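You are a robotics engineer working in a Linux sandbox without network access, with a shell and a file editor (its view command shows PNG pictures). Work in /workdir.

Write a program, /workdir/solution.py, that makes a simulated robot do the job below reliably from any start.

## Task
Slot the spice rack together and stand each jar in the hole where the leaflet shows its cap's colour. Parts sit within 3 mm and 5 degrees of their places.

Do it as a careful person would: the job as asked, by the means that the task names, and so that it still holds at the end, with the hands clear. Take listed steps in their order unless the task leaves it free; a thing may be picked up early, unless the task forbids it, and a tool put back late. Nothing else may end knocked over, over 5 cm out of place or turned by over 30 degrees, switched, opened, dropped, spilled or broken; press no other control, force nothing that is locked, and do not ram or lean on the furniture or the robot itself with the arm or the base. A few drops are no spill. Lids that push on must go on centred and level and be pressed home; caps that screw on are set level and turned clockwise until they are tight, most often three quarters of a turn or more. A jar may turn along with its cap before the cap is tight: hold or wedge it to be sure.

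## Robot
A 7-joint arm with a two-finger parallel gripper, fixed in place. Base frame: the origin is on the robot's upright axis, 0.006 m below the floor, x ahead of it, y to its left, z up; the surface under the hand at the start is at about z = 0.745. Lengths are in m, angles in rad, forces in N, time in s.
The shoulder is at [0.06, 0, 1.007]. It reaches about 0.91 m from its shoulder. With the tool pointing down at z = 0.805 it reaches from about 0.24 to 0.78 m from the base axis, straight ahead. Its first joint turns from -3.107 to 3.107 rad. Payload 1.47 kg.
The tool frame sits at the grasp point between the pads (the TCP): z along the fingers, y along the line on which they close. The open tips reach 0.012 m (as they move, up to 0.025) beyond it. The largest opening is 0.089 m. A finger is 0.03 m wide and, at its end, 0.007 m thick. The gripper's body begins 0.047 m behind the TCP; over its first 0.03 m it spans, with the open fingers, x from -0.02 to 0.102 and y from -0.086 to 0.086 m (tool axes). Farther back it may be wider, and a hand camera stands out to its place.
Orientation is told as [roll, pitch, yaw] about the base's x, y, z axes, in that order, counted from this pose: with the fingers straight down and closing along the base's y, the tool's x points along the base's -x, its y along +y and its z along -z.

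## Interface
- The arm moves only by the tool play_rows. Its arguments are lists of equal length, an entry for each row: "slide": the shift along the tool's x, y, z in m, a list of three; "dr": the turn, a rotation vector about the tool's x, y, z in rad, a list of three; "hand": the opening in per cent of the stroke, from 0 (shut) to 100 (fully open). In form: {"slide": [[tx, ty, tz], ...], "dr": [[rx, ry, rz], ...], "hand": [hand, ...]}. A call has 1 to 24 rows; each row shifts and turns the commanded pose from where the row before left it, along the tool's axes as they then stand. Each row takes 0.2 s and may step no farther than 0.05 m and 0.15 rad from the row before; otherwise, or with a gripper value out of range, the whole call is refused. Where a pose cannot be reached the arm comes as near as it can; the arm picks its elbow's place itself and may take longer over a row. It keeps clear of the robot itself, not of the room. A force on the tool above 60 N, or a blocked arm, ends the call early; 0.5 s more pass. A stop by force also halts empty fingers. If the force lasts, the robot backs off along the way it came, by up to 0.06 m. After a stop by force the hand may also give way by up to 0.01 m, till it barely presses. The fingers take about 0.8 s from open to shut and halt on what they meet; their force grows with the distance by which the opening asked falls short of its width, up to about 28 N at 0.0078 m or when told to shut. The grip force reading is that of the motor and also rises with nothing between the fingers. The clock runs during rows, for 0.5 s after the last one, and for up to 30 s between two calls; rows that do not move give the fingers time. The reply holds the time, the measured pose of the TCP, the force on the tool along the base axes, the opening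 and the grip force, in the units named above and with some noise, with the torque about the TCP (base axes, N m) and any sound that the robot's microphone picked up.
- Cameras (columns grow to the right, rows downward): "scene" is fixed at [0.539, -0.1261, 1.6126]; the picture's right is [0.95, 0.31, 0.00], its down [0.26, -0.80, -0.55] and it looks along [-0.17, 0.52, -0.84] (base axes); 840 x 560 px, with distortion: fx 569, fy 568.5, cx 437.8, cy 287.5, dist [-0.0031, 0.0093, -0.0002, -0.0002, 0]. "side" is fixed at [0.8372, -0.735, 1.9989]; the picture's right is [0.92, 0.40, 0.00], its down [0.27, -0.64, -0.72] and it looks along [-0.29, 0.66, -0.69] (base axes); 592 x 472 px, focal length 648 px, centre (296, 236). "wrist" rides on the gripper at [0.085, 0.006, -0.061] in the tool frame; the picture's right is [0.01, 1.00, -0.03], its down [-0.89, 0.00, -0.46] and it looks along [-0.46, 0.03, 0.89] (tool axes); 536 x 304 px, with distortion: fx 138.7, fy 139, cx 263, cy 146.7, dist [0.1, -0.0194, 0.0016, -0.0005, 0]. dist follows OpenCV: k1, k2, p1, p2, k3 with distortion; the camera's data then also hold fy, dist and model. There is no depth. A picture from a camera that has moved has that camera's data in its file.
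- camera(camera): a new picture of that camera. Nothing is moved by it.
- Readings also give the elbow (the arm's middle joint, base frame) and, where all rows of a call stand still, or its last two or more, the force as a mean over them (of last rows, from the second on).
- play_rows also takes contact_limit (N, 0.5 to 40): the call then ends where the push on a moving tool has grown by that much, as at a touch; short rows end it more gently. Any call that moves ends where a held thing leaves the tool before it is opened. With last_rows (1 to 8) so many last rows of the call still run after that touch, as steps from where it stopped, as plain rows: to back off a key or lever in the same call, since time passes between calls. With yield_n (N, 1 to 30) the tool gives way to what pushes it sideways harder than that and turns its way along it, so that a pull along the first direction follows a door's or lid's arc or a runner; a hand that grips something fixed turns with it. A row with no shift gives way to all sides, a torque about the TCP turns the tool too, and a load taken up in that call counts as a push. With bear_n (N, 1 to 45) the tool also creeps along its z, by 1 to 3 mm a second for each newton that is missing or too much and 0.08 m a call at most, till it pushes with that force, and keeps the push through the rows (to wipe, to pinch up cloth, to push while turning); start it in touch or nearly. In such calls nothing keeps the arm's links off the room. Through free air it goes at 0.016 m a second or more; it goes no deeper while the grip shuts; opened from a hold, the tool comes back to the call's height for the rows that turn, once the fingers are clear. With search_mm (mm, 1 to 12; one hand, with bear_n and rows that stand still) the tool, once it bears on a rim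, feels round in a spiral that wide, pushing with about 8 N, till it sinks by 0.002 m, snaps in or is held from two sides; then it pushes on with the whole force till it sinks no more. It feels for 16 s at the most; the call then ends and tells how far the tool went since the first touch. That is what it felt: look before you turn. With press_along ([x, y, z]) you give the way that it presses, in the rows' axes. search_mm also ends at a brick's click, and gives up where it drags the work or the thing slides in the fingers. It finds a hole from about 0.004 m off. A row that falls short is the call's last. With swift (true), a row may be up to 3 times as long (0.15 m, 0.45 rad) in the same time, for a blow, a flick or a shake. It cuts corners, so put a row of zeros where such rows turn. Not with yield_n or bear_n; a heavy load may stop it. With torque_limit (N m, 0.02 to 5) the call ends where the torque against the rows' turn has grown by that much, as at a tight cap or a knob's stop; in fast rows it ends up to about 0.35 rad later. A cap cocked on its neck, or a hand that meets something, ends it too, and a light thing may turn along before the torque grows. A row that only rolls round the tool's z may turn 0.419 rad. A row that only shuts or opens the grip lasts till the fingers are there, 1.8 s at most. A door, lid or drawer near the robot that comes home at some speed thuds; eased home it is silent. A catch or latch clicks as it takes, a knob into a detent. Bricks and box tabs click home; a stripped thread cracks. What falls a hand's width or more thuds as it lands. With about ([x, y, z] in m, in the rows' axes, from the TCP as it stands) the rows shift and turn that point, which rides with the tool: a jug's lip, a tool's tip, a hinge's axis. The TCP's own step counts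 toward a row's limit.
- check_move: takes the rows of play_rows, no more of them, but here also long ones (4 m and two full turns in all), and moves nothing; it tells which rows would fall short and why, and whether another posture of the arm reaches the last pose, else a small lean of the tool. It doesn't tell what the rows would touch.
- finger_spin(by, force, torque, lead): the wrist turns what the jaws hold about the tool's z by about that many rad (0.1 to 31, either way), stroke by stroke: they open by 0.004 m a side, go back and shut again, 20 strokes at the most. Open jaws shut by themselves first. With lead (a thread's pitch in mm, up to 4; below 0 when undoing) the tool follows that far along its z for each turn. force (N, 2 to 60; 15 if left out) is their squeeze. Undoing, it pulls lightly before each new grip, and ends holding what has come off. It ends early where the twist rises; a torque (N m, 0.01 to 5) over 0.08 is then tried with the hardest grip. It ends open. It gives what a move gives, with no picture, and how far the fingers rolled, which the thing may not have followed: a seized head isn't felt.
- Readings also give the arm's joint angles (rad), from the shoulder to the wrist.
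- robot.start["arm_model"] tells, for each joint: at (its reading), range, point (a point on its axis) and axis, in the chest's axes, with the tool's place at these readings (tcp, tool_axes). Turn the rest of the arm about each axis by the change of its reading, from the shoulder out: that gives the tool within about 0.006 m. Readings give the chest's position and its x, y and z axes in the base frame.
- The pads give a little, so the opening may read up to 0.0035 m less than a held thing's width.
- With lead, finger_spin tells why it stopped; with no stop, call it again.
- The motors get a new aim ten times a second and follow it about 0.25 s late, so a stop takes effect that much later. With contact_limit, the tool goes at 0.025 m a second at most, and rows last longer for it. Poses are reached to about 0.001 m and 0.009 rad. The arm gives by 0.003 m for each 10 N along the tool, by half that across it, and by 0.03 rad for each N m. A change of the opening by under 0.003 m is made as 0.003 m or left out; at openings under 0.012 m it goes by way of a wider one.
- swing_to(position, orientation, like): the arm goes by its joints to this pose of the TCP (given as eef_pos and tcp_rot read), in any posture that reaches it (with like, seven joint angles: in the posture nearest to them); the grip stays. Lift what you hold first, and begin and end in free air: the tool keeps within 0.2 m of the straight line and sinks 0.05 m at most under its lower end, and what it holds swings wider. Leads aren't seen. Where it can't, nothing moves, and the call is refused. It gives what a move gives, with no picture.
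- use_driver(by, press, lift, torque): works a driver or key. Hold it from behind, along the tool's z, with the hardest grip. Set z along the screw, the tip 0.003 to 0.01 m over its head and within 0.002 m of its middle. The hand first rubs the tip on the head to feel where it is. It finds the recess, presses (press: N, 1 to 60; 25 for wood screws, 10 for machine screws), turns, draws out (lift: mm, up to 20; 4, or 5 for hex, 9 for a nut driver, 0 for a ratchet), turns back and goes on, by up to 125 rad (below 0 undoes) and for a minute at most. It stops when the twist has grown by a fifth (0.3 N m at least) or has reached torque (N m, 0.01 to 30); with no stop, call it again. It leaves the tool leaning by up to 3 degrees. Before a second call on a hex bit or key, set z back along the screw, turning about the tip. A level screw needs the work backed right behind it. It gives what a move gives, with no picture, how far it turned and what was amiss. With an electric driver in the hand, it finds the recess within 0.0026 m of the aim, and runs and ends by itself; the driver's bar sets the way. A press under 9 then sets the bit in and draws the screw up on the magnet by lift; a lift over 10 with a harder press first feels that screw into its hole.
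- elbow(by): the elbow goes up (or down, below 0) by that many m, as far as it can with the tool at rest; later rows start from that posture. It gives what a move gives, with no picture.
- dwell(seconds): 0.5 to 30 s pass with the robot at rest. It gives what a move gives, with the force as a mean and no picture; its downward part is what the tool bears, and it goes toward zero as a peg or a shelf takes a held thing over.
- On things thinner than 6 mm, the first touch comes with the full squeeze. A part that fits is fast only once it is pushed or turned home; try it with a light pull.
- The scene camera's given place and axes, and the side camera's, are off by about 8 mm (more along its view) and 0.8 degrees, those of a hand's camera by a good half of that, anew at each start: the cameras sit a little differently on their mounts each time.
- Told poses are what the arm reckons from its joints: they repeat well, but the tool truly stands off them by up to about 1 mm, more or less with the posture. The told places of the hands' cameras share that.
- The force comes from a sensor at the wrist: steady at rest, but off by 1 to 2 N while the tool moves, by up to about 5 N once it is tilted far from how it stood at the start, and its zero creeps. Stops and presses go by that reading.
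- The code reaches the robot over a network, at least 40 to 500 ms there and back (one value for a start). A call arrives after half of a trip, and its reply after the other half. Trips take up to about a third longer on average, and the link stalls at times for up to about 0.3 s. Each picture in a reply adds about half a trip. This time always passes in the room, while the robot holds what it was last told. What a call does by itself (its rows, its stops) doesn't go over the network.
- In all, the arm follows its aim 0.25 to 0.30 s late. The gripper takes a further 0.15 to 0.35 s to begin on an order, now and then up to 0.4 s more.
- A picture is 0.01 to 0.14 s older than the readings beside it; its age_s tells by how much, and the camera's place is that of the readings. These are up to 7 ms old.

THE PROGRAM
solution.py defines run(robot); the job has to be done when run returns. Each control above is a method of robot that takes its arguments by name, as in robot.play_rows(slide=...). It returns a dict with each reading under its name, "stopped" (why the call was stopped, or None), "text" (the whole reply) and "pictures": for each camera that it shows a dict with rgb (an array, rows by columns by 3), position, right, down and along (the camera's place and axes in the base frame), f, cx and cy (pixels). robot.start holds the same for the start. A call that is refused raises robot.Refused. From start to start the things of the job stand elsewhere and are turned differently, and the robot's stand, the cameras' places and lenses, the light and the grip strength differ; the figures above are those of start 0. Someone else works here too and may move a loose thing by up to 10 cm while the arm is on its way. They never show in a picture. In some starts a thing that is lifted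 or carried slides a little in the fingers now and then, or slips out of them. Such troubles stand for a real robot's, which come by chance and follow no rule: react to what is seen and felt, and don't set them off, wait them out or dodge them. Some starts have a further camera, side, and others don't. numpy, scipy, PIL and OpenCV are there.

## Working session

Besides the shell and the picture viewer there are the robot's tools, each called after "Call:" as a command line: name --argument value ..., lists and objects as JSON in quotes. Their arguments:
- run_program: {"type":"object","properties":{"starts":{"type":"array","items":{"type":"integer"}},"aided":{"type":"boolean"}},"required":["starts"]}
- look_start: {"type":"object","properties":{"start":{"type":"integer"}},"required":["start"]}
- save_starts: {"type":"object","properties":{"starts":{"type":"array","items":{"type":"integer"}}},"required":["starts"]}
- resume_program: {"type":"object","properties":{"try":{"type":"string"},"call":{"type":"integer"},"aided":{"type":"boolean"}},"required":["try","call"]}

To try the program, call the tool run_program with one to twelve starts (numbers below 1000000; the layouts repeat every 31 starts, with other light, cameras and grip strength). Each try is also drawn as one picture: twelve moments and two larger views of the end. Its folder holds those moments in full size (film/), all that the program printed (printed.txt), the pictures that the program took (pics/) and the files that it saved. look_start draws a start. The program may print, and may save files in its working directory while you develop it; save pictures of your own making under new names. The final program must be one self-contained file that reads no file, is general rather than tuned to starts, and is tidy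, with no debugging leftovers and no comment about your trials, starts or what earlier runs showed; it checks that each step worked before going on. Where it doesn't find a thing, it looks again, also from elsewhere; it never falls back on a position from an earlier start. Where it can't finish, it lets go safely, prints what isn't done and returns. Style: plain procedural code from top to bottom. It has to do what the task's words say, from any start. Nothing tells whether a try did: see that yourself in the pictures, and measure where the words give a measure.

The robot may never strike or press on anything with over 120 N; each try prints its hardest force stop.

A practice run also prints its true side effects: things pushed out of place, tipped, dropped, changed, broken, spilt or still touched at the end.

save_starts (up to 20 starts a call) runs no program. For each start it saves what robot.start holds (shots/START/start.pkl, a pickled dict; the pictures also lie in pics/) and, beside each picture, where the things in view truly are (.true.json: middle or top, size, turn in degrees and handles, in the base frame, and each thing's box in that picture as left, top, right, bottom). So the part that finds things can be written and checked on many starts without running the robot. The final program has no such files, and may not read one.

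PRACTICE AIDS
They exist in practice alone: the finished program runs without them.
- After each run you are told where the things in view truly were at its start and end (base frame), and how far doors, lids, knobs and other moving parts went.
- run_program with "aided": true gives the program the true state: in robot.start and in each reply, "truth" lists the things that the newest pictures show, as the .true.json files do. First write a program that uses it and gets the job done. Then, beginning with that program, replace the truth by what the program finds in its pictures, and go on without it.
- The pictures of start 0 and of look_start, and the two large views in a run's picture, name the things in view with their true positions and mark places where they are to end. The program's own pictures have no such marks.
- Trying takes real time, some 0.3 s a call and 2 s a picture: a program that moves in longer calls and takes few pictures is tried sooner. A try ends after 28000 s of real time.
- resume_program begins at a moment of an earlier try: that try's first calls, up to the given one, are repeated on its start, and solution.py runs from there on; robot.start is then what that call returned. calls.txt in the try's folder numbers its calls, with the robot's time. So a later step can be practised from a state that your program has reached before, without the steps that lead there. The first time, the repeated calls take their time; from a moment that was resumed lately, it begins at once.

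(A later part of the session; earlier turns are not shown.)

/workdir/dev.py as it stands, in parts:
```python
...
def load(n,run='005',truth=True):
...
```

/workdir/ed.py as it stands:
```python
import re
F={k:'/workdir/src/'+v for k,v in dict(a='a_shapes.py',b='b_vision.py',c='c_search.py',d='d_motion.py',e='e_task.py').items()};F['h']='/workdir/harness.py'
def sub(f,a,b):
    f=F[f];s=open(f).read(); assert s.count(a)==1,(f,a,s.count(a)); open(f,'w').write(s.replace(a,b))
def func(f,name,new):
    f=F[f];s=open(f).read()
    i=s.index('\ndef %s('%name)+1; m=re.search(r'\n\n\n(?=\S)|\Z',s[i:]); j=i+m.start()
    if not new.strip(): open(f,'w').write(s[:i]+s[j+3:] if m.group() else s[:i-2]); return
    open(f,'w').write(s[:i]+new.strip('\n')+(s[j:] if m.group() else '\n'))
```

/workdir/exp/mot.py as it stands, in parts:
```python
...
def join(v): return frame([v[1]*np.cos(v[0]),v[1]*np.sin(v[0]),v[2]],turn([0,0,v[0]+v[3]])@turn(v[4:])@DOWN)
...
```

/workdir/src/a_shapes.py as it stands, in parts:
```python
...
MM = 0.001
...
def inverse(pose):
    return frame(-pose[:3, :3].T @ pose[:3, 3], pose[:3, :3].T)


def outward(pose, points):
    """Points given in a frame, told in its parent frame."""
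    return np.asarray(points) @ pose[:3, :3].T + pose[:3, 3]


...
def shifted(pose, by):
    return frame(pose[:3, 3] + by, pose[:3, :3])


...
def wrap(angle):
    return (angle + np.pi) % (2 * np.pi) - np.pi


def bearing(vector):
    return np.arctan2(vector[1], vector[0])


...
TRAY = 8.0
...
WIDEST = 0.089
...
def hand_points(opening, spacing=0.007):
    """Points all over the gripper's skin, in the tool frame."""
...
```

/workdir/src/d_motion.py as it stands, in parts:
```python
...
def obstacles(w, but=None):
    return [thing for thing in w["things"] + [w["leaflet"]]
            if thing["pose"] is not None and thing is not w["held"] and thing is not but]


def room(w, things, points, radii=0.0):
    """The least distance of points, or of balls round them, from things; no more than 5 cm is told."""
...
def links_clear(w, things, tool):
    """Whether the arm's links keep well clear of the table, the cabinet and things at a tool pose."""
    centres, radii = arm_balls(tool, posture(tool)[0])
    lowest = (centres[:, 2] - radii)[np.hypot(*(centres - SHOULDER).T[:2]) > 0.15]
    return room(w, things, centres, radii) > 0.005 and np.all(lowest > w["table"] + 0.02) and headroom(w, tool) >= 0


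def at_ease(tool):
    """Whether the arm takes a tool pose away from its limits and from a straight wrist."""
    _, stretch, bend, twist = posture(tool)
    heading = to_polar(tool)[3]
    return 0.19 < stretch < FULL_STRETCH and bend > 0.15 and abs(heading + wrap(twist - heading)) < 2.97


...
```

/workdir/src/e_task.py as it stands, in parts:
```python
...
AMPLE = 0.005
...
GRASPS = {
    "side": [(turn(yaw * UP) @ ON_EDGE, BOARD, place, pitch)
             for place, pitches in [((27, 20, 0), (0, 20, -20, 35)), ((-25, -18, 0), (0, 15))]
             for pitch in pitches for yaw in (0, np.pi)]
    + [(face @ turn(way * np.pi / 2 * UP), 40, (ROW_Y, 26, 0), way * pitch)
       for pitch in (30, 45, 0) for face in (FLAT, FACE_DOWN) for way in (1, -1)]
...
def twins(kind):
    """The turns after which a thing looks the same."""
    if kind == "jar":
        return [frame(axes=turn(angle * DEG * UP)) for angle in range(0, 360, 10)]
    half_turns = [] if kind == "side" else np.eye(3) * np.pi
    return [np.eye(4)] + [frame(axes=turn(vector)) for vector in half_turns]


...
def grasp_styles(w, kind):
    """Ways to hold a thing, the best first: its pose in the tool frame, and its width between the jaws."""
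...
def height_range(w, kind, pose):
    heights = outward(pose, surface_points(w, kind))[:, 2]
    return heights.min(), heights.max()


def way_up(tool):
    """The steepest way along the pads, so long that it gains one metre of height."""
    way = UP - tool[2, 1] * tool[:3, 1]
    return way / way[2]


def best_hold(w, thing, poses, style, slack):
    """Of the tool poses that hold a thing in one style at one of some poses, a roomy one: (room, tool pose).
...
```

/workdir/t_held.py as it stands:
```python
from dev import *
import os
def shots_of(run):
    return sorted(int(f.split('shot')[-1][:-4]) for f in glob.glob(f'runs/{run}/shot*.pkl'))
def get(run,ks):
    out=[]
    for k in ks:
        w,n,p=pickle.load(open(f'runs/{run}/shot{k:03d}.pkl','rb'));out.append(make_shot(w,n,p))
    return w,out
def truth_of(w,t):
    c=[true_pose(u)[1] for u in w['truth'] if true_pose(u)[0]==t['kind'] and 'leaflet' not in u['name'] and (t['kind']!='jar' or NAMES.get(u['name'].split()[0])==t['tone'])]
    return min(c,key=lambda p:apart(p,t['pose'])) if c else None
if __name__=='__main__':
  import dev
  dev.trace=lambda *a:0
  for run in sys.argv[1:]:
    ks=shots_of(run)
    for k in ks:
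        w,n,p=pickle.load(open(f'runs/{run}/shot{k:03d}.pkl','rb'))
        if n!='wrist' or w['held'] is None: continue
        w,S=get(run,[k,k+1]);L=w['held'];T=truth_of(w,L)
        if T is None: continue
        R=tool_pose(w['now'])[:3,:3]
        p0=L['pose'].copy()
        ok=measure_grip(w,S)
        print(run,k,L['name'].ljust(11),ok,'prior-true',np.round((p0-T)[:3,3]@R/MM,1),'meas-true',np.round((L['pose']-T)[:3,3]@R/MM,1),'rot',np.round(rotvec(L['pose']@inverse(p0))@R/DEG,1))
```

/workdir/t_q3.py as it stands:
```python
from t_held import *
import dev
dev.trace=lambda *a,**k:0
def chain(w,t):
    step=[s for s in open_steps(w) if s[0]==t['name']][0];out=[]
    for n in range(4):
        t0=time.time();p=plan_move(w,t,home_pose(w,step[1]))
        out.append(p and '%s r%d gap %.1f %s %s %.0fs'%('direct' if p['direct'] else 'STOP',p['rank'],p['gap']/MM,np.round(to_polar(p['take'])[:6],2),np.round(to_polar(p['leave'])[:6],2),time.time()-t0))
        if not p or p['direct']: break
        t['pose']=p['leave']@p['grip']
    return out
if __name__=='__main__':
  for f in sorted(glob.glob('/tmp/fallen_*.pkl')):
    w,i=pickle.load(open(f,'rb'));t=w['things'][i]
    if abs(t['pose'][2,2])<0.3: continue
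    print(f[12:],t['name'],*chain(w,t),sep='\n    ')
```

```bash
cd /workdir && cat > /tmp/e.py <<'E'
import sys; sys.path.insert(0,'/workdir')
from ed import *
func('e','best_hold','''def best_hold(w, thing, poses, style, slack):
    """Of the tool poses that hold a thing in one style at one of some poses, a roomy one: (room, tool pose).

    An earlier pose is preferred unless a later one gives clearly more room.
    """
    grip, width = style
    things, hand = obstacles(w, thing), np.vstack([hand_points(width), hand_points(min(width + slack, WIDEST))])
    best, roll_cost = (-1.0, None), 0.01 if thing["kind"] == "jar" else 0
    for pose in poses:
        floor = min(height_range(w, thing["kind"], pose)[0], w["table"] + TRAY * w["mm"])
        to_beat = best[0] + 0.0015 * (best[0] > 0)
        for tool in sorted(pose @ twins(thing["kind"]) @ inverse(grip), key=lambda tool: -tool[:2, 0] @ tool[:2, 3]):
            cost = 0.0002 * wrap(bearing(tool[:, 0]) - bearing(tool[:, 3])) ** 2 + roll_cost * abs(tool[2, 1])
            if tool[2, 2] > 0.1 or abs(tool[2, 1]) > 0.75 or to_beat > 0.012 - cost:
                continue
            if all(at_ease(at) and links_clear(w, things, at) for at in (tool, shifted(tool, 0.06 * way_up(tool)))):
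                points = outward(tool, hand)
                gap = min(room(w, things, points), room(w, things, points + 0.02 * way_up(tool)),
                          3 * (points[:, 2].min() - floor), 0.012) - cost
                if gap > to_beat:
                    best, to_beat = (gap, tool), gap
        if best[0] > AMPLE:
            break
    return best
''')
E
python3 /tmp/e.py; python3 t_q3.py | sed 's/\[.*//; s/  */ /g'| grep -v "^ side\|^ riser" | tr '\n' ' ' | sed 's/ 0\([12][0-9]_\)/\n0\1/g' | grep "r2[04]"; cat > t_q4.py <<'E'
from t_q3 import *
for f in ['/tmp/fallen_027_start36_161.pkl','/tmp/fallen_027_start39_122.pkl']:
    w,i=pickle.load(open(f,'rb'));t=w['things'][i];print(f,np.round((np.array(height_range(w,t['kind'],t['pose']))-w['table'])/MM,1))
    for r,(grip,width) in enumerate(grasp_styles(w,t['kind'])):
        if r<12 or r%3!=2: continue
        o=[]
        for tool in t['pose']@twins(t['kind'])@inverse(grip):
            if tool[2,2]>0.1: continue
            P=outward(tool,np.vstack([hand_points(width),hand_points(width+0.008)]))
            near=min(obstacles(w,t),key=lambda x:room(w,[x],P))
            o.append('%d%d room %.1f %s floor %.1f'%(at_ease(tool),links_clear(w,obstacles(w,t),tool),room(w,[near],P)/MM,near['name'],(P[:,2].min()-min(height_range(w,t['kind'],t['pose'])[0],w['table']+TRAY*w['mm']))/MM))
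        print(r,GRASPS[t['kind']][r][2:],' | '.join(o))
E
python3 t_q4.py
```

```text
019_start36_41.pkl  STOP r24 gap 4.6   direct r17 gap 0.3 
025_start39_39.pkl  STOP r20 gap 0.5   direct r17 gap 0.4 
027_start36_45.pkl  STOP r24 gap 10.6   direct r17 gap 0.3 
/tmp/fallen_027_start36_161.pkl [ 7.7 32.6]
14 ((-40, 0, 0), 0) 11 room 3.6 holder floor -1.4 | 11 room 3.8 holder floor -1.3
17 ((40, 0, 0), 0) 11 room 3.8 holder floor -1.3 | 11 room 3.6 holder floor -1.4
20 ((0, 0, 0), 0) 11 room 3.7 holder floor -1.4 | 11 room 3.7 holder floor -1.4
23 ((0, 0, 0), 0) 11 room 3.7 holder floor -1.4 | 11 room 3.7 holder floor -1.4
26 ((-90, 0, 0), 0) 11 room 3.6 holder floor -1.4 | 11 room 3.9 holder floor -1.3
29 ((90, 0, 0), 0) 11 room 3.9 holder floor -1.3 | 11 room 2.2 green jar floor -1.4
32 ((50, 0, 0), 0) 11 room 3.8 holder floor -1.3 | 11 room 3.6 holder floor -1.4
35 ((-50, 0, 0), 0) 11 room 3.6 holder floor -1.4 | 11 room 3.8 holder floor -1.3
/tmp/fallen_027_start39_122.pkl [ 2.5 58.2]
14 ((-40, 0, 0), 0) 01 room 15.8 shelf floor -0.2 | 01 room 19.8 shelf floor 5.3
17 ((40, 0, 0), 0) 01 room 19.8 shelf floor 5.3 | 01 room 15.8 shelf floor -0.2
20 ((0, 0, 0), 0) 01 room 17.7 shelf floor 2.6 | 01 room 17.7 shelf floor 2.6
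23 ((0, 0, 0), 0) 01 room 17.7 shelf floor 2.6 | 01 room 17.7 shelf floor 2.6
26 ((-90, 0, 0), 0) 01 room 13.4 shelf floor -3.6 | 01 room 0.7 side floor 8.7
29 ((90, 0, 0), 0) 01 room -1.6 black jar floor 8.7 | 01 room 13.4 shelf floor -3.6
32 ((50, 0, 0), 0) 01 room 20.2 shelf floor 6.0 | 01 room 15.3 shelf floor -0.9
35 ((-50, 0, 0), 0) 01 room 15.3 shelf floor -0.9 | 01 room 20.2 shelf floor 6.0
```

```bash
cd /workdir && ls && wc -l src/*.py && cat build.sh && ls -d */ | head -50
```

```text
ba.py
build.sh
cal0.pkl
cal1.0.pkl
cal2.2.pkl
crop.py
dev.py
ed.py
ev.sh
exp
harness.py
lint.py
meas.py
mont.py
o1.txt
pics
runs
shots
solution.py
src
start0
summ.py
t_a.py
t_b.py
t_cal.py
t_dim.py
t_dims.py
t_fallen.py
t_grip.py
t_grip2.py
t_held.py
t_leaf.py
t_moved.py
t_pecks.py
t_plan.py
t_q.py
t_q1.py
t_q2.py
t_q3.py
t_q4.py
t_q5.py
t_search.py
t_sim.py
t_slips.py
t_survey.py
t_view.py
t_x.py
v
  280 src/a_shapes.py
  296 src/b_vision.py
  300 src/c_search.py
  360 src/d_motion.py
  571 src/e_task.py
 1807 total
#!/bin/bash
# build.sh final | build.sh dev [LAST] [TRY STEP]
cd /workdir
if [ "$1" = final ]; then cat src/*.py | grep -v '^ *trace(' > solution.py
else
cat src/*.py harness.py > solution.py
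echo "LAST = ${2:-99}" >> solution.py; echo "FAULTS = ${FAULTS:-dict()}" >> solution.py
if [ -n "$3" ]; then echo "RESUME = ('$3', $4)" >> solution.py
python3 -c "import pickle;print('resume at call',pickle.load(open('runs/$3/step%02d.pkl'%$4,'rb'))[1])"
else echo "RESUME = None" >> solution.py; fi
fi
python3 -c "import solution"; rm -rf __pycache__
exp/
pics/
runs/
shots/
src/
start0/
v/
```

```bash
cd /workdir && cat src/e_task.py
```

```text
# ---------------------------------------------------------------- choosing a grasp

AMPLE = 0.005
RELEASE = 0.005
HEADINGS = np.arange(12) * np.pi / 6

# The ways to pinch each thing, the best first: its attitude before the hand, its width between the jaws, the place
# in its own frame, and the fingers' pitch. The last of each are for a thing that has fallen over.
BY_THE_EDGES = [(FLAT, 54, (x, 0, z), pitch) for z, pitch in [(2, 0), (2, 15), (8.3, 0)] for x in (26, 0, -26, 45, -45)]
GRASPS = {
    "side": [(turn(yaw * UP) @ ON_EDGE, BOARD, place, pitch)
             for place, pitches in [((27, 20, 0), (0, 20, -20, 35)), ((-25, -18, 0), (0, 15))]
             for pitch in pitches for yaw in (0, np.pi)]
    + [(face @ turn(way * np.pi / 2 * UP), 40, (ROW_Y, 26, 0), way * pitch)
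       for pitch in (30, 45, 0) for face in (FLAT, FACE_DOWN) for way in (1, -1)]
    + [(face @ turn(yaw * UP), FRONT_SHOULDER + TAB, (-ROW_Y, -26, 0), 0)
       for face in (FLAT, FACE_DOWN) for yaw in (0, np.pi)],
    "riser": [(ON_EDGE, BOARD, (x, 12, 0), pitch) for pitch in (0, 20, -20, 45) for x in (26, 0, -26)]
    + [(FLAT, RISER_HEIGHT, (way * x, 0, 0), way * pitch)
       for x in (-40, 0, -90, 50) for way in (1, -1) for pitch in (30, 45, 0)],
    "shelf": BY_THE_EDGES,
    "holder": BY_THE_EDGES,
    "jar": [(FLAT, 2 * CAP_RADIUS, (x, 0, z), pitch) for x, z, pitch in [
        (0, 18, 0), (0, 36, 0), (0, 39, 0), (0, 31, 20), (0, 31, -20), (0, 31, 35), (0, 31, 45), (4, 15, -45),
        (4, 15, -30), (-2, 15, 65), (0, 31, 55), (0, 0, -90), (0, 0, 90), (2, 0, -65), (-2, 0, 115)]],
}

# How a thing may be put down on its way, to be gripped anew: its attitude, and whether it stands in a slot.
STOPS = {"side": [(ON_EDGE, True), (FLAT, False), (FACE_DOWN, False), (ON_EDGE, False)],
         "riser": [(ON_EDGE, False), (ON_END, True), (FLAT, False), (ON_END, False)],
         "shelf": [(FLAT, False)], "holder": [(FLAT, False)], "jar": [(FLAT, False), (ON_EDGE, False)]}


def twins(kind):
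    """The turns after which a thing looks the same."""
    if kind == "jar":
        return [frame(axes=turn(angle * DEG * UP)) for angle in range(0, 360, 10)]
    half_turns = [] if kind == "side" else np.eye(3) * np.pi
    return [np.eye(4)] + [frame(axes=turn(vector)) for vector in half_turns]


def nearest_twin(kind, pose, like):
    """The pose, turned without changing its looks so as to lie as nearly like another as it can."""
    if kind == "jar":
        axes = pose[:3, :3].T @ like[:3, :3]
        return pose @ frame(axes=turn(np.arctan2(axes[1, 0] - axes[0, 1], axes[0, 0] + axes[1, 1]) * UP))
    return max((pose @ twin for twin in twins(kind)), key=lambda twin: np.sum(twin[:3, :3] * like[:3, :3]))


def is_near(thing, pose, shift, swing):
    """Whether a thing, as last seen, is within so many millimetres and degrees of a pose."""
    off = rotvec(thing["pose"] @ inverse(nearest_twin(thing["kind"], pose, thing["pose"])))
    return apart(thing["pose"], pose) < shift * MM and np.linalg.norm(off) < swing * DEG


def grasp_styles(w, kind):
    """Ways to hold a thing, the best first: its pose in the tool frame, and its width between the jaws."""
    styles = []
    for attitude, width, place, pitch in GRASPS[kind]:
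        pose, width = frame(axes=attitude) @ frame(-w["mm"] * np.array(place)), width * w["mm"]
        tool = frame(axes=facing(0, pitch * DEG)) @ frame((0.01 - tip_reach(width)) * UP)
        if kind in UPRIGHTS:  # upright fingers stay off a fallen board's ground; leaning ones need room below it
            lowest = height_range(w, kind, pose)[0] + (0.8 - 0.16 * abs(pitch)) * MM
            tool = shifted(tool, max(lowest - outward(tool, hand_points(width))[:, 2].min(), 0) * UP)
        styles.append((inverse(tool) @ pose, width))
    return styles


def height_range(w, kind, pose):
    heights = outward(pose, surface_points(w, kind))[:, 2]
    return heights.min(), heights.max()


def way_up(tool):
    """The steepest way along the pads, so long that it gains one metre of height."""
    way = UP - tool[2, 1] * tool[:3, 1]
    return way / way[2]


def best_hold(w, thing, poses, style, slack):
    """Of the tool poses that hold a thing in one style at one of some poses, a roomy one: (room, tool pose).

    An earlier pose is preferred unless a later one gives clearly more room.
    """
    grip, width = style
    things, hand = obstacles(w, thing), np.vstack([hand_points(width), hand_points(min(width + slack, WIDEST))])
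    best, roll_cost = (-1.0, None), 0.01 if thing["kind"] == "jar" else 0
    for pose in poses:
        floor = min(height_range(w, thing["kind"], pose)[0], w["table"] + TRAY * w["mm"])
        to_beat = best[0] + 0.0015 * (best[0] > 0)
        for tool in sorted(pose @ twins(thing["kind"]) @ inverse(grip), key=lambda tool: -tool[:2, 0] @ tool[:2, 3]):
            cost = 0.0002 * wrap(bearing(tool[:, 0]) - bearing(tool[:, 3])) ** 2 + roll_cost * abs(tool[2, 1])
            if tool[2, 2] > 0.1 or abs(tool[2, 1]) > 0.75 or to_beat > 0.012 - cost:
                continue
            if all(at_ease(at) and links_clear(w, things, at) for at in (tool, shifted(tool, 0.06 * way_up(tool)))):
                points = outward(tool, hand)
                gap = min(room(w, things, points), room(w, things, points + 0.02 * way_up(tool)),
                          3 * (points[:, 2].min() - floor), 0.012) - cost
                if gap > to_beat:
                    best, to_beat = (gap, tool), gap
        if best[0] > AMPLE:
            break
    return best


def ways_to_leave(w, thing, goals, least_room):
    """The styles of grasp that can leave a thing at one of some poses: (rank, style, room, tool pose)."""
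    ways = [(rank, style, *best_hold(w, thing, goals, style, RELEASE))
            for rank, style in enumerate(grasp_styles(w, thing["kind"]))]
    return [way for way in ways if way[2] > least_room]


def choose_grasp(w, thing, pose, ways, least_room):
    """How best to take a thing from a pose so as to leave it in one of some ways; None if it cannot be done."""
    best, best_worth = None, -1.0
    for rank, style, gap_there, leave in ways:
        for slack in (0.02, 0.008):
            cost = 0.0004 * rank + 0.002 * thing["tried"].count(rank) - 0.02 * slack
            if min(1.5 * gap_there, AMPLE) - cost > best_worth:
                gap, take = best_hold(w, thing, [pose], style, slack)
                worth = min(gap, 1.5 * gap_there, AMPLE) - cost
                if gap > least_room and worth > best_worth:
                    best = dict(thing=thing, rank=rank, grip=style[0], width=style[1], slack=slack,
                                take=take, leave=leave, gap=gap, worth=worth)
                    best_worth = worth
                    trace("note", best, there=gap_there)
    return best


def resting_poses(w, thing, attitude, in_slot):
    """Poses of one attitude in which a thing can be left for a while: on the foot, or where a flat board lay."""
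    kind, spots, things = thing["kind"], w["beds"], obstacles(w, thing)
    yaws = [0, np.pi] if in_slot else HEADINGS
    if kind in UPRIGHTS:
        spots = [home_pose(w, frame([x, y, FOOT_HEIGHT / 2 - in_slot * SLOT_DEPTH]))
                 for y in ([RISER_Y] if in_slot else [0, -42, 42]) for x in (0, -45, 45)]
        things = [other for other in things if other is not w["foot"]]
    elif attitude is FLAT:
        yaws = [0]
    points = surface_points(w, kind) @ attitude.T
    balanced = frame(-np.r_[points.mean(0)[:2], points[:, 2].min()], attitude)
    poses = [spot @ frame(axes=turn(yaw * UP)) @ balanced for spot in spots for yaw in yaws]
    return [pose for pose in poses if room(w, things, outward(pose, surface_points(w, kind))) > 0.006]


def plan_move(w, thing, goal):
    """How to bring a thing to a goal, or else to a stop where it can be gripped anew; None if there is no way."""
    ways = ways_to_leave(w, thing, [goal], -0.001)
    plan = choose_grasp(w, thing, thing["pose"], ways, 0)
    for stop in STOPS[thing["kind"]]:
        if plan is None:
            onward = [choose_grasp(w, thing, pose, ways, 0) for pose in resting_poses(w, thing, *stop)
                      if not is_near(thing, pose, 20, 20)]
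            onward = sorted(filter(None, onward), key=lambda later: -later["worth"])
            ways += ways_to_leave(w, thing, [later["take"] @ later["grip"] for later in onward], 0)
            plan = choose_grasp(w, thing, thing["pose"], ways, 0)
    plan = plan or choose_grasp(w, thing, thing["pose"], ways, -0.002)  # the fingers will feel their way
    return plan and dict(plan, direct=apart(plan["leave"] @ plan["grip"], goal) < MM)


# ---------------------------------------------------------------- taking and placing

# Where to feel for an opening: all round for a hole, to and fro for a long slot.
ALL_ROUND = [0.36 * MM * np.sqrt(k) * np.array([np.cos(2.4 * k), np.sin(2.4 * k), 0]) for k in range(18)]
TO_AND_FRO = [0.25 * MM * k * (-1) ** k for k in (0, 2, 3, 4, 5, 6, 7, 8, 9)]

# The heights of a load's two ends over a rim, before and after they are lowered.
FIRST_END_IN = np.array([[3, 12], [-5, 4]]) * MM
SECOND_END_IN = np.array([[-5, 3], [-6, -5]]) * MM
BOTH_ENDS_IN = np.array([[4, 4], [-8, -8]]) * MM


def pick_up(w, plan):
    """Grip a thing and lift it clear, making sure from above and from between the fingers that it is still there."""
    thing, width = plan["thing"], plan["width"]
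    kind, name, w["spot"] = thing["kind"], thing["name"], thing["pose"][:3, 3]
    tips = outward(plan["take"], hand_points(width))[:, 2].min()
    w["opening"] = thing["opening"] = min(width + plan["slack"], WIDEST)
    hover = max(height_range(w, kind, thing["pose"])[1] + 0.025, over_jars(w)) - tips
    travel(w, shifted(plan["take"], hover * way_up(plan["take"])))
    shots = look(w)
    if not refit(w, shots, [thing], LEVEL):
        raise RuntimeError(f"the {name} is not where it was")
    for other in loose(w):
        if other["pose"] is not None and apart(other["pose"], thing["pose"]) < 0.25 and is_gone(w, shots, other):
            raise RuntimeError(f"the {other['name']} is not where it was")
    thing["pose"] = thing["taken from"] = nearest_twin(kind, thing["pose"], plan["take"] @ plan["grip"])
    flat_out = kind in UPRIGHTS and has_fallen(thing)
    tool = thing["pose"] @ inverse(plan["grip"])
    above, below = shifted(tool, (hover - 0.01) * way_up(tool)), shifted(tool, -0.002 * flat_out * way_up(tool))
    if not play(w, straight(w["aim"], above, 0.005) + straight(above, below, 0.005), contact_limit=3):
        on_ledge = tips < w["table"] + (TRAY + BATTEN + 2 * BOARD) * w["mm"]
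        trace("touched", np.round((w["aim"] - tool)[:3, 3] / MM, 1))
        if w["aim"][2, 3] > tool[2, 3] + (0.008 if on_ledge else 0.002):
            raise RuntimeError(f"the fingers met something on their way to the {name}")
        rise(w, max(0.7 * (tip_reach(width) - tip_reach(w["opening"])), 0.001))  # the tips advance as they shut
    if not flat_out and is_gone(w, look(w), thing):
        raise RuntimeError(f"the {name} is not between the fingers")
    set_jaws(w, max(width - (0.004 if kind == "jar" else 0.008), 0))
    trace("gripped", w["now"]["gripper_width"], round(width, 4), w["now"]["ft_force"], w["now"]["moment"])
    if not -0.002 < w["now"]["gripper_width"] - width < 0.0035:
        set_jaws(w, max(width, w["now"]["gripper_width"]) + plan["slack"])
        raise RuntimeError(f"the fingers did not close on the {name}")
    w["held"], w["grip"] = thing, inverse(tool_pose(w["now"])) @ thing["pose"]
    w["grip"][1, 3] = plan["grip"][1, 3]
    rise(w, 0.04)


def drag_free(w, thing):
    """Draw a thing that lies hemmed in a little way into the open, with the shut fingertips on its back."""
    things, points = obstacles(w, thing), outward(thing["pose"], surface_points(w, thing["kind"]))
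    w["spot"], depth = points.mean(0), np.ptp(points[:, 2])
    inwards = 0.03 * unit((w["middle"] - w["spot"]) * [1, 1, 0])
    shift = max((turn(angle * DEG * UP) @ inwards for angle in (0, -30, 30, -60, 60, -90, 90)),
                key=lambda shift: room(w, [other for other in things if other is not w["foot"]], points + shift))
    tools = [frame(w["spot"] + tip_reach(0) * UP, facing(heading)) for heading in HEADINGS]
    gaps = [min(room(w, things, outward(at, hand_points(0))) if at_ease(at) and links_clear(w, things, at) else -1
                for at in (tool, shifted(tool, shift))) for tool in tools]
    if depth > 0.06 or max(gaps) < 0:
        raise RuntimeError(f"there is no way to take hold of the {thing['name']}")
    tool, w["opening"] = tools[np.argmax(gaps)], 0
    travel(w, shifted(tool, (depth / 2 + 0.02) * UP))
    if not creep(w, shifted(tool, -0.005 * UP), 3):
        play(w, straight(w["aim"], shifted(w["aim"], shift), 0.002), bear_n=5)
    trace("dragged", shift, w["now"]["ft_force"], w["now"]["stopped"])
    thing["pose"], thing["tried"] = None, []
    rise(w, 0.1)
    look_round(w)


def measure_grip(w, shots, give, wobble, swings=(0, -6, 6, -13, 13, -21, 21)):
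    """The load's pose in the tool frame, as it may have slid down in the fingers and swung by some degrees.

    Give and wobble are its leeway along and across the pads, in millimetres and degrees.
    """
    tool, load = tool_pose(w["now"]), w["held"]
    guesses = [turned(shifted(load["pose"], -sag * MM * UP), swing * DEG * tool[:3, 1], outward(tool, 0.014 * UP))
               for swing in swings for sag in range(0, 40, 8)]
    refit(w, shots, [load], leeway([give, wobble, 4], [wobble, give, 0.7 * wobble], tool[:3, :3]), guesses[1:])
    return inverse(tool) @ load["pose"]


def carry_to(w, pose):
    """Bring the load to a pose in free air and see how it lies in the fingers. Gives the pictures taken there.

    The hand's camera sees only the edge of a board that is held by its faces, so that is shown to the fixed camera.
    """
    edge_on = abs(w["grip"][1, 2]) > 0.9
    if edge_on:
        azimuth, radius, _, _, *lean = to_polar(pose @ inverse(w["grip"]))
        place = azimuth, min(radius, 0.45), w["table"] + 0.23
        across = bearing(w["eye"] - from_polar(*place, 0)[:3, 3]) + np.pi / 2
        travel(w, from_polar(*place, wrap(2 * (across - azimuth)) / 2, *lean))
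        w["grip"] = measure_grip(w, look(w, ["scene"]), 4, 0.04)
    travel(w, pose @ inverse(w["grip"]))
    shots = look(w)
    if edge_on:
        grip = measure_grip(w, shots[1:], 0.1, 0.04, [0])
        if grip[2, 3] > w["grip"][2, 3] + 0.0025:  # it has slid on since
            w["grip"] = grip
    else:
        w["grip"] = measure_grip(w, shots, 1 if w["held"]["kind"] == "jar" else 4, 0.3)
    return shots


def let_go(w):
    """Open the jaws a little and draw the hand up and away."""
    load, w["held"] = w["held"], None
    set_jaws(w, w["now"]["gripper_width"] + RELEASE)
    tips = outward(w["aim"], hand_points(w["opening"]))[:, 2].min()
    rise(w, max(height_range(w, load["kind"], load["pose"])[1] + 0.03 - tips, 0.07))


def put_down_here(w):
    """Lower the load until it bears on something, and let go."""
    drop = height_range(w, w["held"]["kind"], w["held"]["pose"])[0] - w["table"] + 0.005
    creep(w, shifted(w["aim"], -drop * UP), 2)
    let_go(w)


def set_down(w, goal):
    """Leave the load at a pose on a level place or, if it is an upright board, in a slot."""
    load = w["held"]
    in_slot = (load["kind"] in UPRIGHTS and abs(goal[2, 2]) < 0.1
               and height_range(w, load["kind"], goal)[0] < w["table"] + (FOOT_HEIGHT - 5) * w["mm"])
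    for gap in (0.04, 0.06, 0.05):
        carry_to(w, shifted(goal, gap * UP))
        goal = nearest_twin(load["kind"], goal, load["pose"])
        creep(w, shifted(goal, 0.02 * UP) @ inverse(w["grip"]), 2)
        if not in_slot or slot_into_foot(w, goal, [SLOT_DEPTH * w["mm"]]):
            break
    put_down_here(w)


def home_pose(w, home):
    return w["foot"]["pose"] @ frame(home[:3, 3] * w["mm"], home[:3, :3])


def with_ends_shifted(pose, ends, shifts):
    """A pose after two of its points have been shifted, the first as far as their fixed distance allows."""
    before, after = unit(ends[1] - ends[0]), unit(ends[1] + shifts[1] - ends[0] - shifts[0])
    return shifted(turned(pose, np.cross(before, after), ends[1]), shifts[1])


def feel_in(w, goal, ends, trials, heights):
    """Lower the load's two ends from one pair of heights over their goal to another, with a light touch.

    Where it is stopped, it lifts and goes on to the next trial: a pair of sideways offsets for the ends.
    Gives the pair with which it went in, or None.
    """
    for offsets in np.array(trials):
        above, below = [with_ends_shifted(goal, ends, offsets + np.outer(pair, UP)) @ inverse(w["grip"])
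                        for pair in heights]
        if not creep(w, above, 4) and w["aim"][2, 3] > above[2, 3] + 0.002:
            trace("too high", np.round((w["aim"] - above)[:3, 3] / MM, 1))
            break
        went_in = creep(w, below, 1.5)
        trace("peck", went_in, np.round((outward(w["held"]["pose"] @ inverse(goal), ends) - ends) @ w["foot"]["pose"][:3, :3] / MM, 1).tolist(), w["now"]["ft_force"], w["now"]["moment"])
        if went_in:
            return offsets
    return None


def lower_ends(w, goal, reach, axis=0):
    """The way along the load at its goal, and two points that far out on its underside, the camera's side first."""
    way = goal[:3, axis] * np.copysign(1, goal[:3, axis] @ w["aim"][:3, 0])
    middle = np.r_[goal[:2, 3], height_range(w, w["held"]["kind"], goal)[0]]
    return way, middle + np.outer([1, -1], way) * reach * w["mm"]


def side_offset(w, point):
    """How far the rack's side nearest to a point stands or leans off its place there."""
    side = min((part for part in rack(w) if part["kind"] == "side"),
               key=lambda part: np.linalg.norm(part["pose"][:3, 3] - point))
    way = w["foot"]["pose"][:3, 0]
    return way * (way @ (outward(side["pose"] @ inverse(home_pose(w, side["home"])), point) - point))


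def slot_into_foot(w, goal, depths):
    """Dip one end of the held board into its slot, draw it against the slot's end, and lower the other end."""
    axis = np.argmin(np.abs(goal[2, :2]))
    way, ends = lower_ends(w, goal, SHAPES[w["held"]["kind"]]["half"][axis], axis)
    asides = np.outer(TO_AND_FRO, cross(UP, way))
    trials = [[aside - 3 * MM * way] * 2 for aside in asides]
    offsets = feel_in(w, goal, ends, trials, depths[0] + FIRST_END_IN)
    if offsets is None:
        return False
    trials = [offsets + (3.7 + 0.5 * k) * MM * way + np.outer([0, 1], asides[k]) for k in range(5)]
    offsets = feel_in(w, goal, ends, trials, depths[0] + SECOND_END_IN)
    return offsets is not None and press_home(w, with_ends_shifted(goal, ends, offsets))


def slot_onto_sides(w, goal, depths):
    """Slip the held board over the sides' tabs, one end after the other at each depth where it can catch."""
    way, ends = lower_ends(w, goal, SIDE_X)
    leans = np.array([side_offset(w, end + depths[0] * UP) for end in ends])
    offsets = leans[[0, 0]]
    for depth in depths:
        offsets = feel_in(w, goal, ends, [offsets + aside for aside in ALL_ROUND], depth + FIRST_END_IN)
        if offsets is None:
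            return False
        if depth == depths[0]:
            offsets[1] += leans[1] - leans[0]
        trials = [offsets + np.outer([0, 1], aside) for aside in ALL_ROUND]
        offsets = feel_in(w, goal, ends, trials, depth + SECOND_END_IN)
        if offsets is None:
            return False
        offsets -= np.outer(offsets @ way, way)
    return press_home(w, with_ends_shifted(goal, ends, offsets))


def stand_in_hole(w, goal, depths):
    """Stand the held jar in its hole."""
    _, ends = lower_ends(w, goal, JAR_RADIUS)
    offsets = feel_in(w, goal, ends, [[2 * aside] * 2 for aside in ALL_ROUND], depths[0] + BOTH_ENDS_IN)
    return offsets is not None and press_home(w, shifted(goal, offsets[0]))


def press_home(w, goal):
    """Lower the load until it bears; gives whether that is at its goal."""
    for push in (3, 6):
        creep(w, shifted(goal, -0.005 * UP) @ inverse(w["grip"]), push)
        trace("down", np.round((w["held"]["pose"] - goal)[:3, 3] / MM, 1), w["now"]["ft_force"], w["now"]["moment"])
        if w["held"]["pose"][2, 3] < goal[2, 3] + (0.007 if w["held"]["kind"] == "jar" else 0.004):
            return True
    return False


def put_in(w, home, depths, like):
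    """Bring the load over its place in the rack, see exactly how both lie, lower it in and let go."""
    load = w["held"]
    lower = {"jar": stand_in_hole, "side": slot_into_foot, "riser": slot_into_foot}.get(load["kind"], slot_onto_sides)
    for gap in (0.03, 0.05, 0.04, 0.035):
        goal = nearest_twin(load["kind"], home_pose(w, home), like)
        shots = carry_to(w, shifted(goal, (depths[0] + gap) * UP))
        if follow_rack(w, shots) and apart(goal, home_pose(w, home)) < 0.01:
            goal = nearest_twin(load["kind"], home_pose(w, home), load["pose"])
            if lower(w, goal, depths):
                let_go(w)
                return
    raise RuntimeError(f"the {load['name']} does not go in")


def in_place(w, thing, home):
    """Whether a thing, as last seen, sits at a place in the rack."""
    trace("sits", w, thing, home)
    shift, swing = (8, 8) if thing["kind"] == "jar" else (3, 4)  # a jar that near can only be in its hole
    return is_near(thing, home_pose(w, home), shift, swing)


def sits_well(w, shots, thing, home):
    """Whether the pictures show a thing at a place in the rack."""
    return refit(w, shots, [thing], leeway([1, 1, 2], [1, 1, 1]), reaches=(4, 2, 1.5, 1)) and in_place(w, thing, home)


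def look_at_rack(w):
    shots = [look_at(w, outward(w["foot"]["pose"], [x, 0, 0.04]), 0, 0.1, 0.21)[0] for x in (-0.1, 0.1)]
    return shots + look(w, ["scene"])


def check_placed(w, thing, home):
    """Make sure that a thing that has just been let go sits at its place, and count it to the rack."""
    shots = look(w) if thing["kind"] == "jar" else look_at_rack(w)
    if not (follow_rack(w, shots) and sits_well(w, shots, thing, home)):
        for heading in (-1.4, 1.4):
            shots += look_at(w, thing["pose"][:3, 3], heading, 0, 0.2)
        if not (follow_rack(w, shots) and sits_well(w, shots, thing, home)):
            raise RuntimeError(f"the {thing['name']} does not sit well")
    thing["home"] = home
    for part in rack(w)[1:] if thing["kind"] != "jar" else []:
        guess, part["pose"] = part["pose"], home_pose(w, part["home"])
        if part["kind"] == "side":
            refit(w, shots, [part], leeway([2, 0.2, 0.1], [0.05, 2, 0.2], w["foot"]["pose"][:3, :3]), [guess])


def free_hands(w):
    """Leave whatever is held on a free place, and bring the hand up clear of things."""
    load = w["held"]
    if load is not None:
        poses = [pose for stop in STOPS[load["kind"]] for pose in resting_poses(w, load, *stop)]
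        gap, tool = best_hold(w, load, poses, (w["grip"], w["now"]["gripper_width"]), RELEASE)
        set_down(w, tool @ w["grip"] if gap > 0 else load["taken from"])
    rise(w, max(w["table"] + 0.2 - w["aim"][2, 3], 0.005))


# ---------------------------------------------------------------- the job

def open_steps(w):
    """The leaflet's steps that are still open: what goes where on the foot, and how far above that it can catch."""
    floor = FOOT_HEIGHT / 2 - SLOT_DEPTH
    across = turn(np.pi / 2 * UP) @ ON_EDGE
    far = np.copysign(SIDE_X, w["foot"]["pose"][:3, 0] @ (w["middle"] - SHOULDER))
    todo = [("side", frame([x, 0, floor + SIDE_HEIGHT / 2], across), [SLOT_DEPTH]) for x in (far, -far)]
    todo += [("riser", frame([0, RISER_Y, floor + RISER_HEIGHT / 2], ON_EDGE), [SLOT_DEPTH]),
             ("shelf", frame([0, ROW_Y, floor + SHELF_SHOULDER + BOARD / 2]),
              [SIDE_HEIGHT - SHELF_SHOULDER, BACK_SHOULDER - SHELF_SHOULDER]),
             ("holder", frame([0, -ROW_Y, floor + FRONT_SHOULDER + BOARD / 2]), [TAB]),
             ("holder", frame([0, ROW_Y, floor + BACK_SHOULDER + BOARD / 2]), [TAB])]
    for colour, (x, y) in zip(w["order"], HOLES):
        bottom = floor + SHELF_SHOULDER + BOARD if y > 0 else FOOT_HEIGHT / 2
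        rim = floor + (BACK_SHOULDER if y > 0 else FRONT_SHOULDER) + BOARD
        todo.append((f"{colour} jar", frame([x, y, bottom + JAR_HEIGHT / 2]), [rim - bottom]))
    taken = [thing["home"] for thing in w["things"] if thing["home"] is not None]
    return [step for step in todo if all(apart(step[1], home) > 1 for home in taken)]


def attempt(w, name, home, depths):
    """Make one move with a thing of that name towards a place in the rack. Gives whether it now sits there."""
    things = [thing for thing in loose(w) if thing["name"] == name and thing["pose"] is not None]
    if not things:
        raise RuntimeError(f"the {name} is not to be seen")
    for thing in things:
        if in_place(w, thing, home):
            thing["home"] = home
            return True
    things.sort(key=lambda thing: (has_fallen(thing), np.hypot(*thing["pose"][:2, 3])), reverse=True)
    plans = [plan_move(w, thing, home_pose(w, home)) for thing in things]
    plan = max(filter(None, plans), key=lambda plan: (plan["gap"] > 0) - len(plan["thing"]["tried"]) // 3, default=None)
    thing = plan["thing"] if plan else things[0]
    trace("plan", name, plan)
    if plan is None or has_fallen(thing) and len(thing["tried"]) > 2:
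        drag_free(w, thing)
        return False
    thing["tried"].append(plan["rank"])
    pick_up(w, plan)
    thing["tried"] = thing["tried"][-1:]
    if plan["direct"]:
        put_in(w, home, np.array(depths) * w["mm"], plan["leave"] @ plan["grip"])
        check_placed(w, thing, home)
    else:
        set_down(w, plan["leave"] @ plan["grip"])
    return plan["direct"]


def persist(action, w, *details):
    """Try an action up to three times. Gives whether it went through."""
    for _ in range(3):
        try:
            action(w, *details)
            return True
        except (RuntimeError, w["robot"].Refused) as setback:
            print(f"Setback: {setback}.")
            trace("SETBACK", action.__name__, setback)
    return False


def do_step(w, name, home, depths):
    """Bring one thing to its place in the rack, looking round and trying again after any setback."""
    setbacks = []
    for _ in range(12):
        try:
            if attempt(w, name, home, depths):
                return True
        except (RuntimeError, w["robot"].Refused) as setback:
            print(f"Setback: {setback}.")
            trace("SETBACK", setback)
            setbacks.append(str(setback))
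            if not persist(free_hands, w) or setbacks.count(str(setback)) == 4:
                return False
            persist(look_round, w)
    return False


def inspect(w):
    """Look the rack over; a jar that is not seen at its place counts as loose again."""
    shots = look_at_rack(w)
    for heading in (-1.4, 1.4):
        shots += look_at(w, outward(w["foot"]["pose"], 0.04 * UP), heading, 0, 0.24)
    if not follow_rack(w, shots):
        raise RuntimeError("the rack is not where it was")
    for jar in racked_jars(w):
        if not sits_well(w, shots, jar, jar["home"]) and jar["shown"] > 40:
            print(f"The {jar['name']} does not seem to sit well.")
            jar["home"] = None


def new_world(robot):
    boards = [("foot", "dark wood"), ("side", "light wood"), ("side", "light wood"), ("riser", "light wood"),
              ("holder", "light wood"), ("holder", "light wood"), ("shelf", "dark wood")]
    things = [dict(kind=kind, name=kind, tone=tone, pose=None, home=None, tried=[]) for kind, tone in boards]
    things += [dict(kind="jar", name=f"{tone} jar", tone=tone, pose=None, home=None, tried=[]) for tone in CAPS]
    things[0]["home"] = np.eye(4)
    tool = tool_pose(robot.start)
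    return dict(robot=robot, now=robot.start, aim=tool, opening=WIDEST, held=None, grip=None, mm=MM, table=0.745,
                sight=robot.start["pictures"]["wrist"]["along"] @ tool[:3, :3], middle=tool[:3, 3],
                eye=np.array(robot.start["pictures"]["scene"]["position"]), spot=tool[:3, 3],
                mount={name: np.eye(4) for name in CAMERAS}, things=things, foot=things[0],
                leaflet=dict(kind="leaflet", pose=None), cabinet=frame(9 * UP), order=None, beds=[])


def run(robot):
    w = new_world(robot)
    if not persist(survey, w):
        print("Not done: the rack and the jars, as the table could not be made out.")
        return
    for _ in range(2):
        for name, home, depths in open_steps(w):
            if abs(w["now"]["joint angles"][2]) > 0.9 or w["now"]["joint angles"][5] < 0:
                persist(stand_back, w)
            if not do_step(w, name, home, depths) and (w["held"] is not None or "jar" not in name):
                break
        persist(inspect, w)
        if w["held"] is not None or not open_steps(w):
            break
    if not persist(free_hands, w) and w["held"] is not None:
        persist(put_down_here, w)
    persist(stand_back, w)
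    left = [name for name, _, _ in open_steps(w)]
    print(f"Not done: {', '.join(left)}." if left else "The rack is built and each jar stands in its hole.")
```

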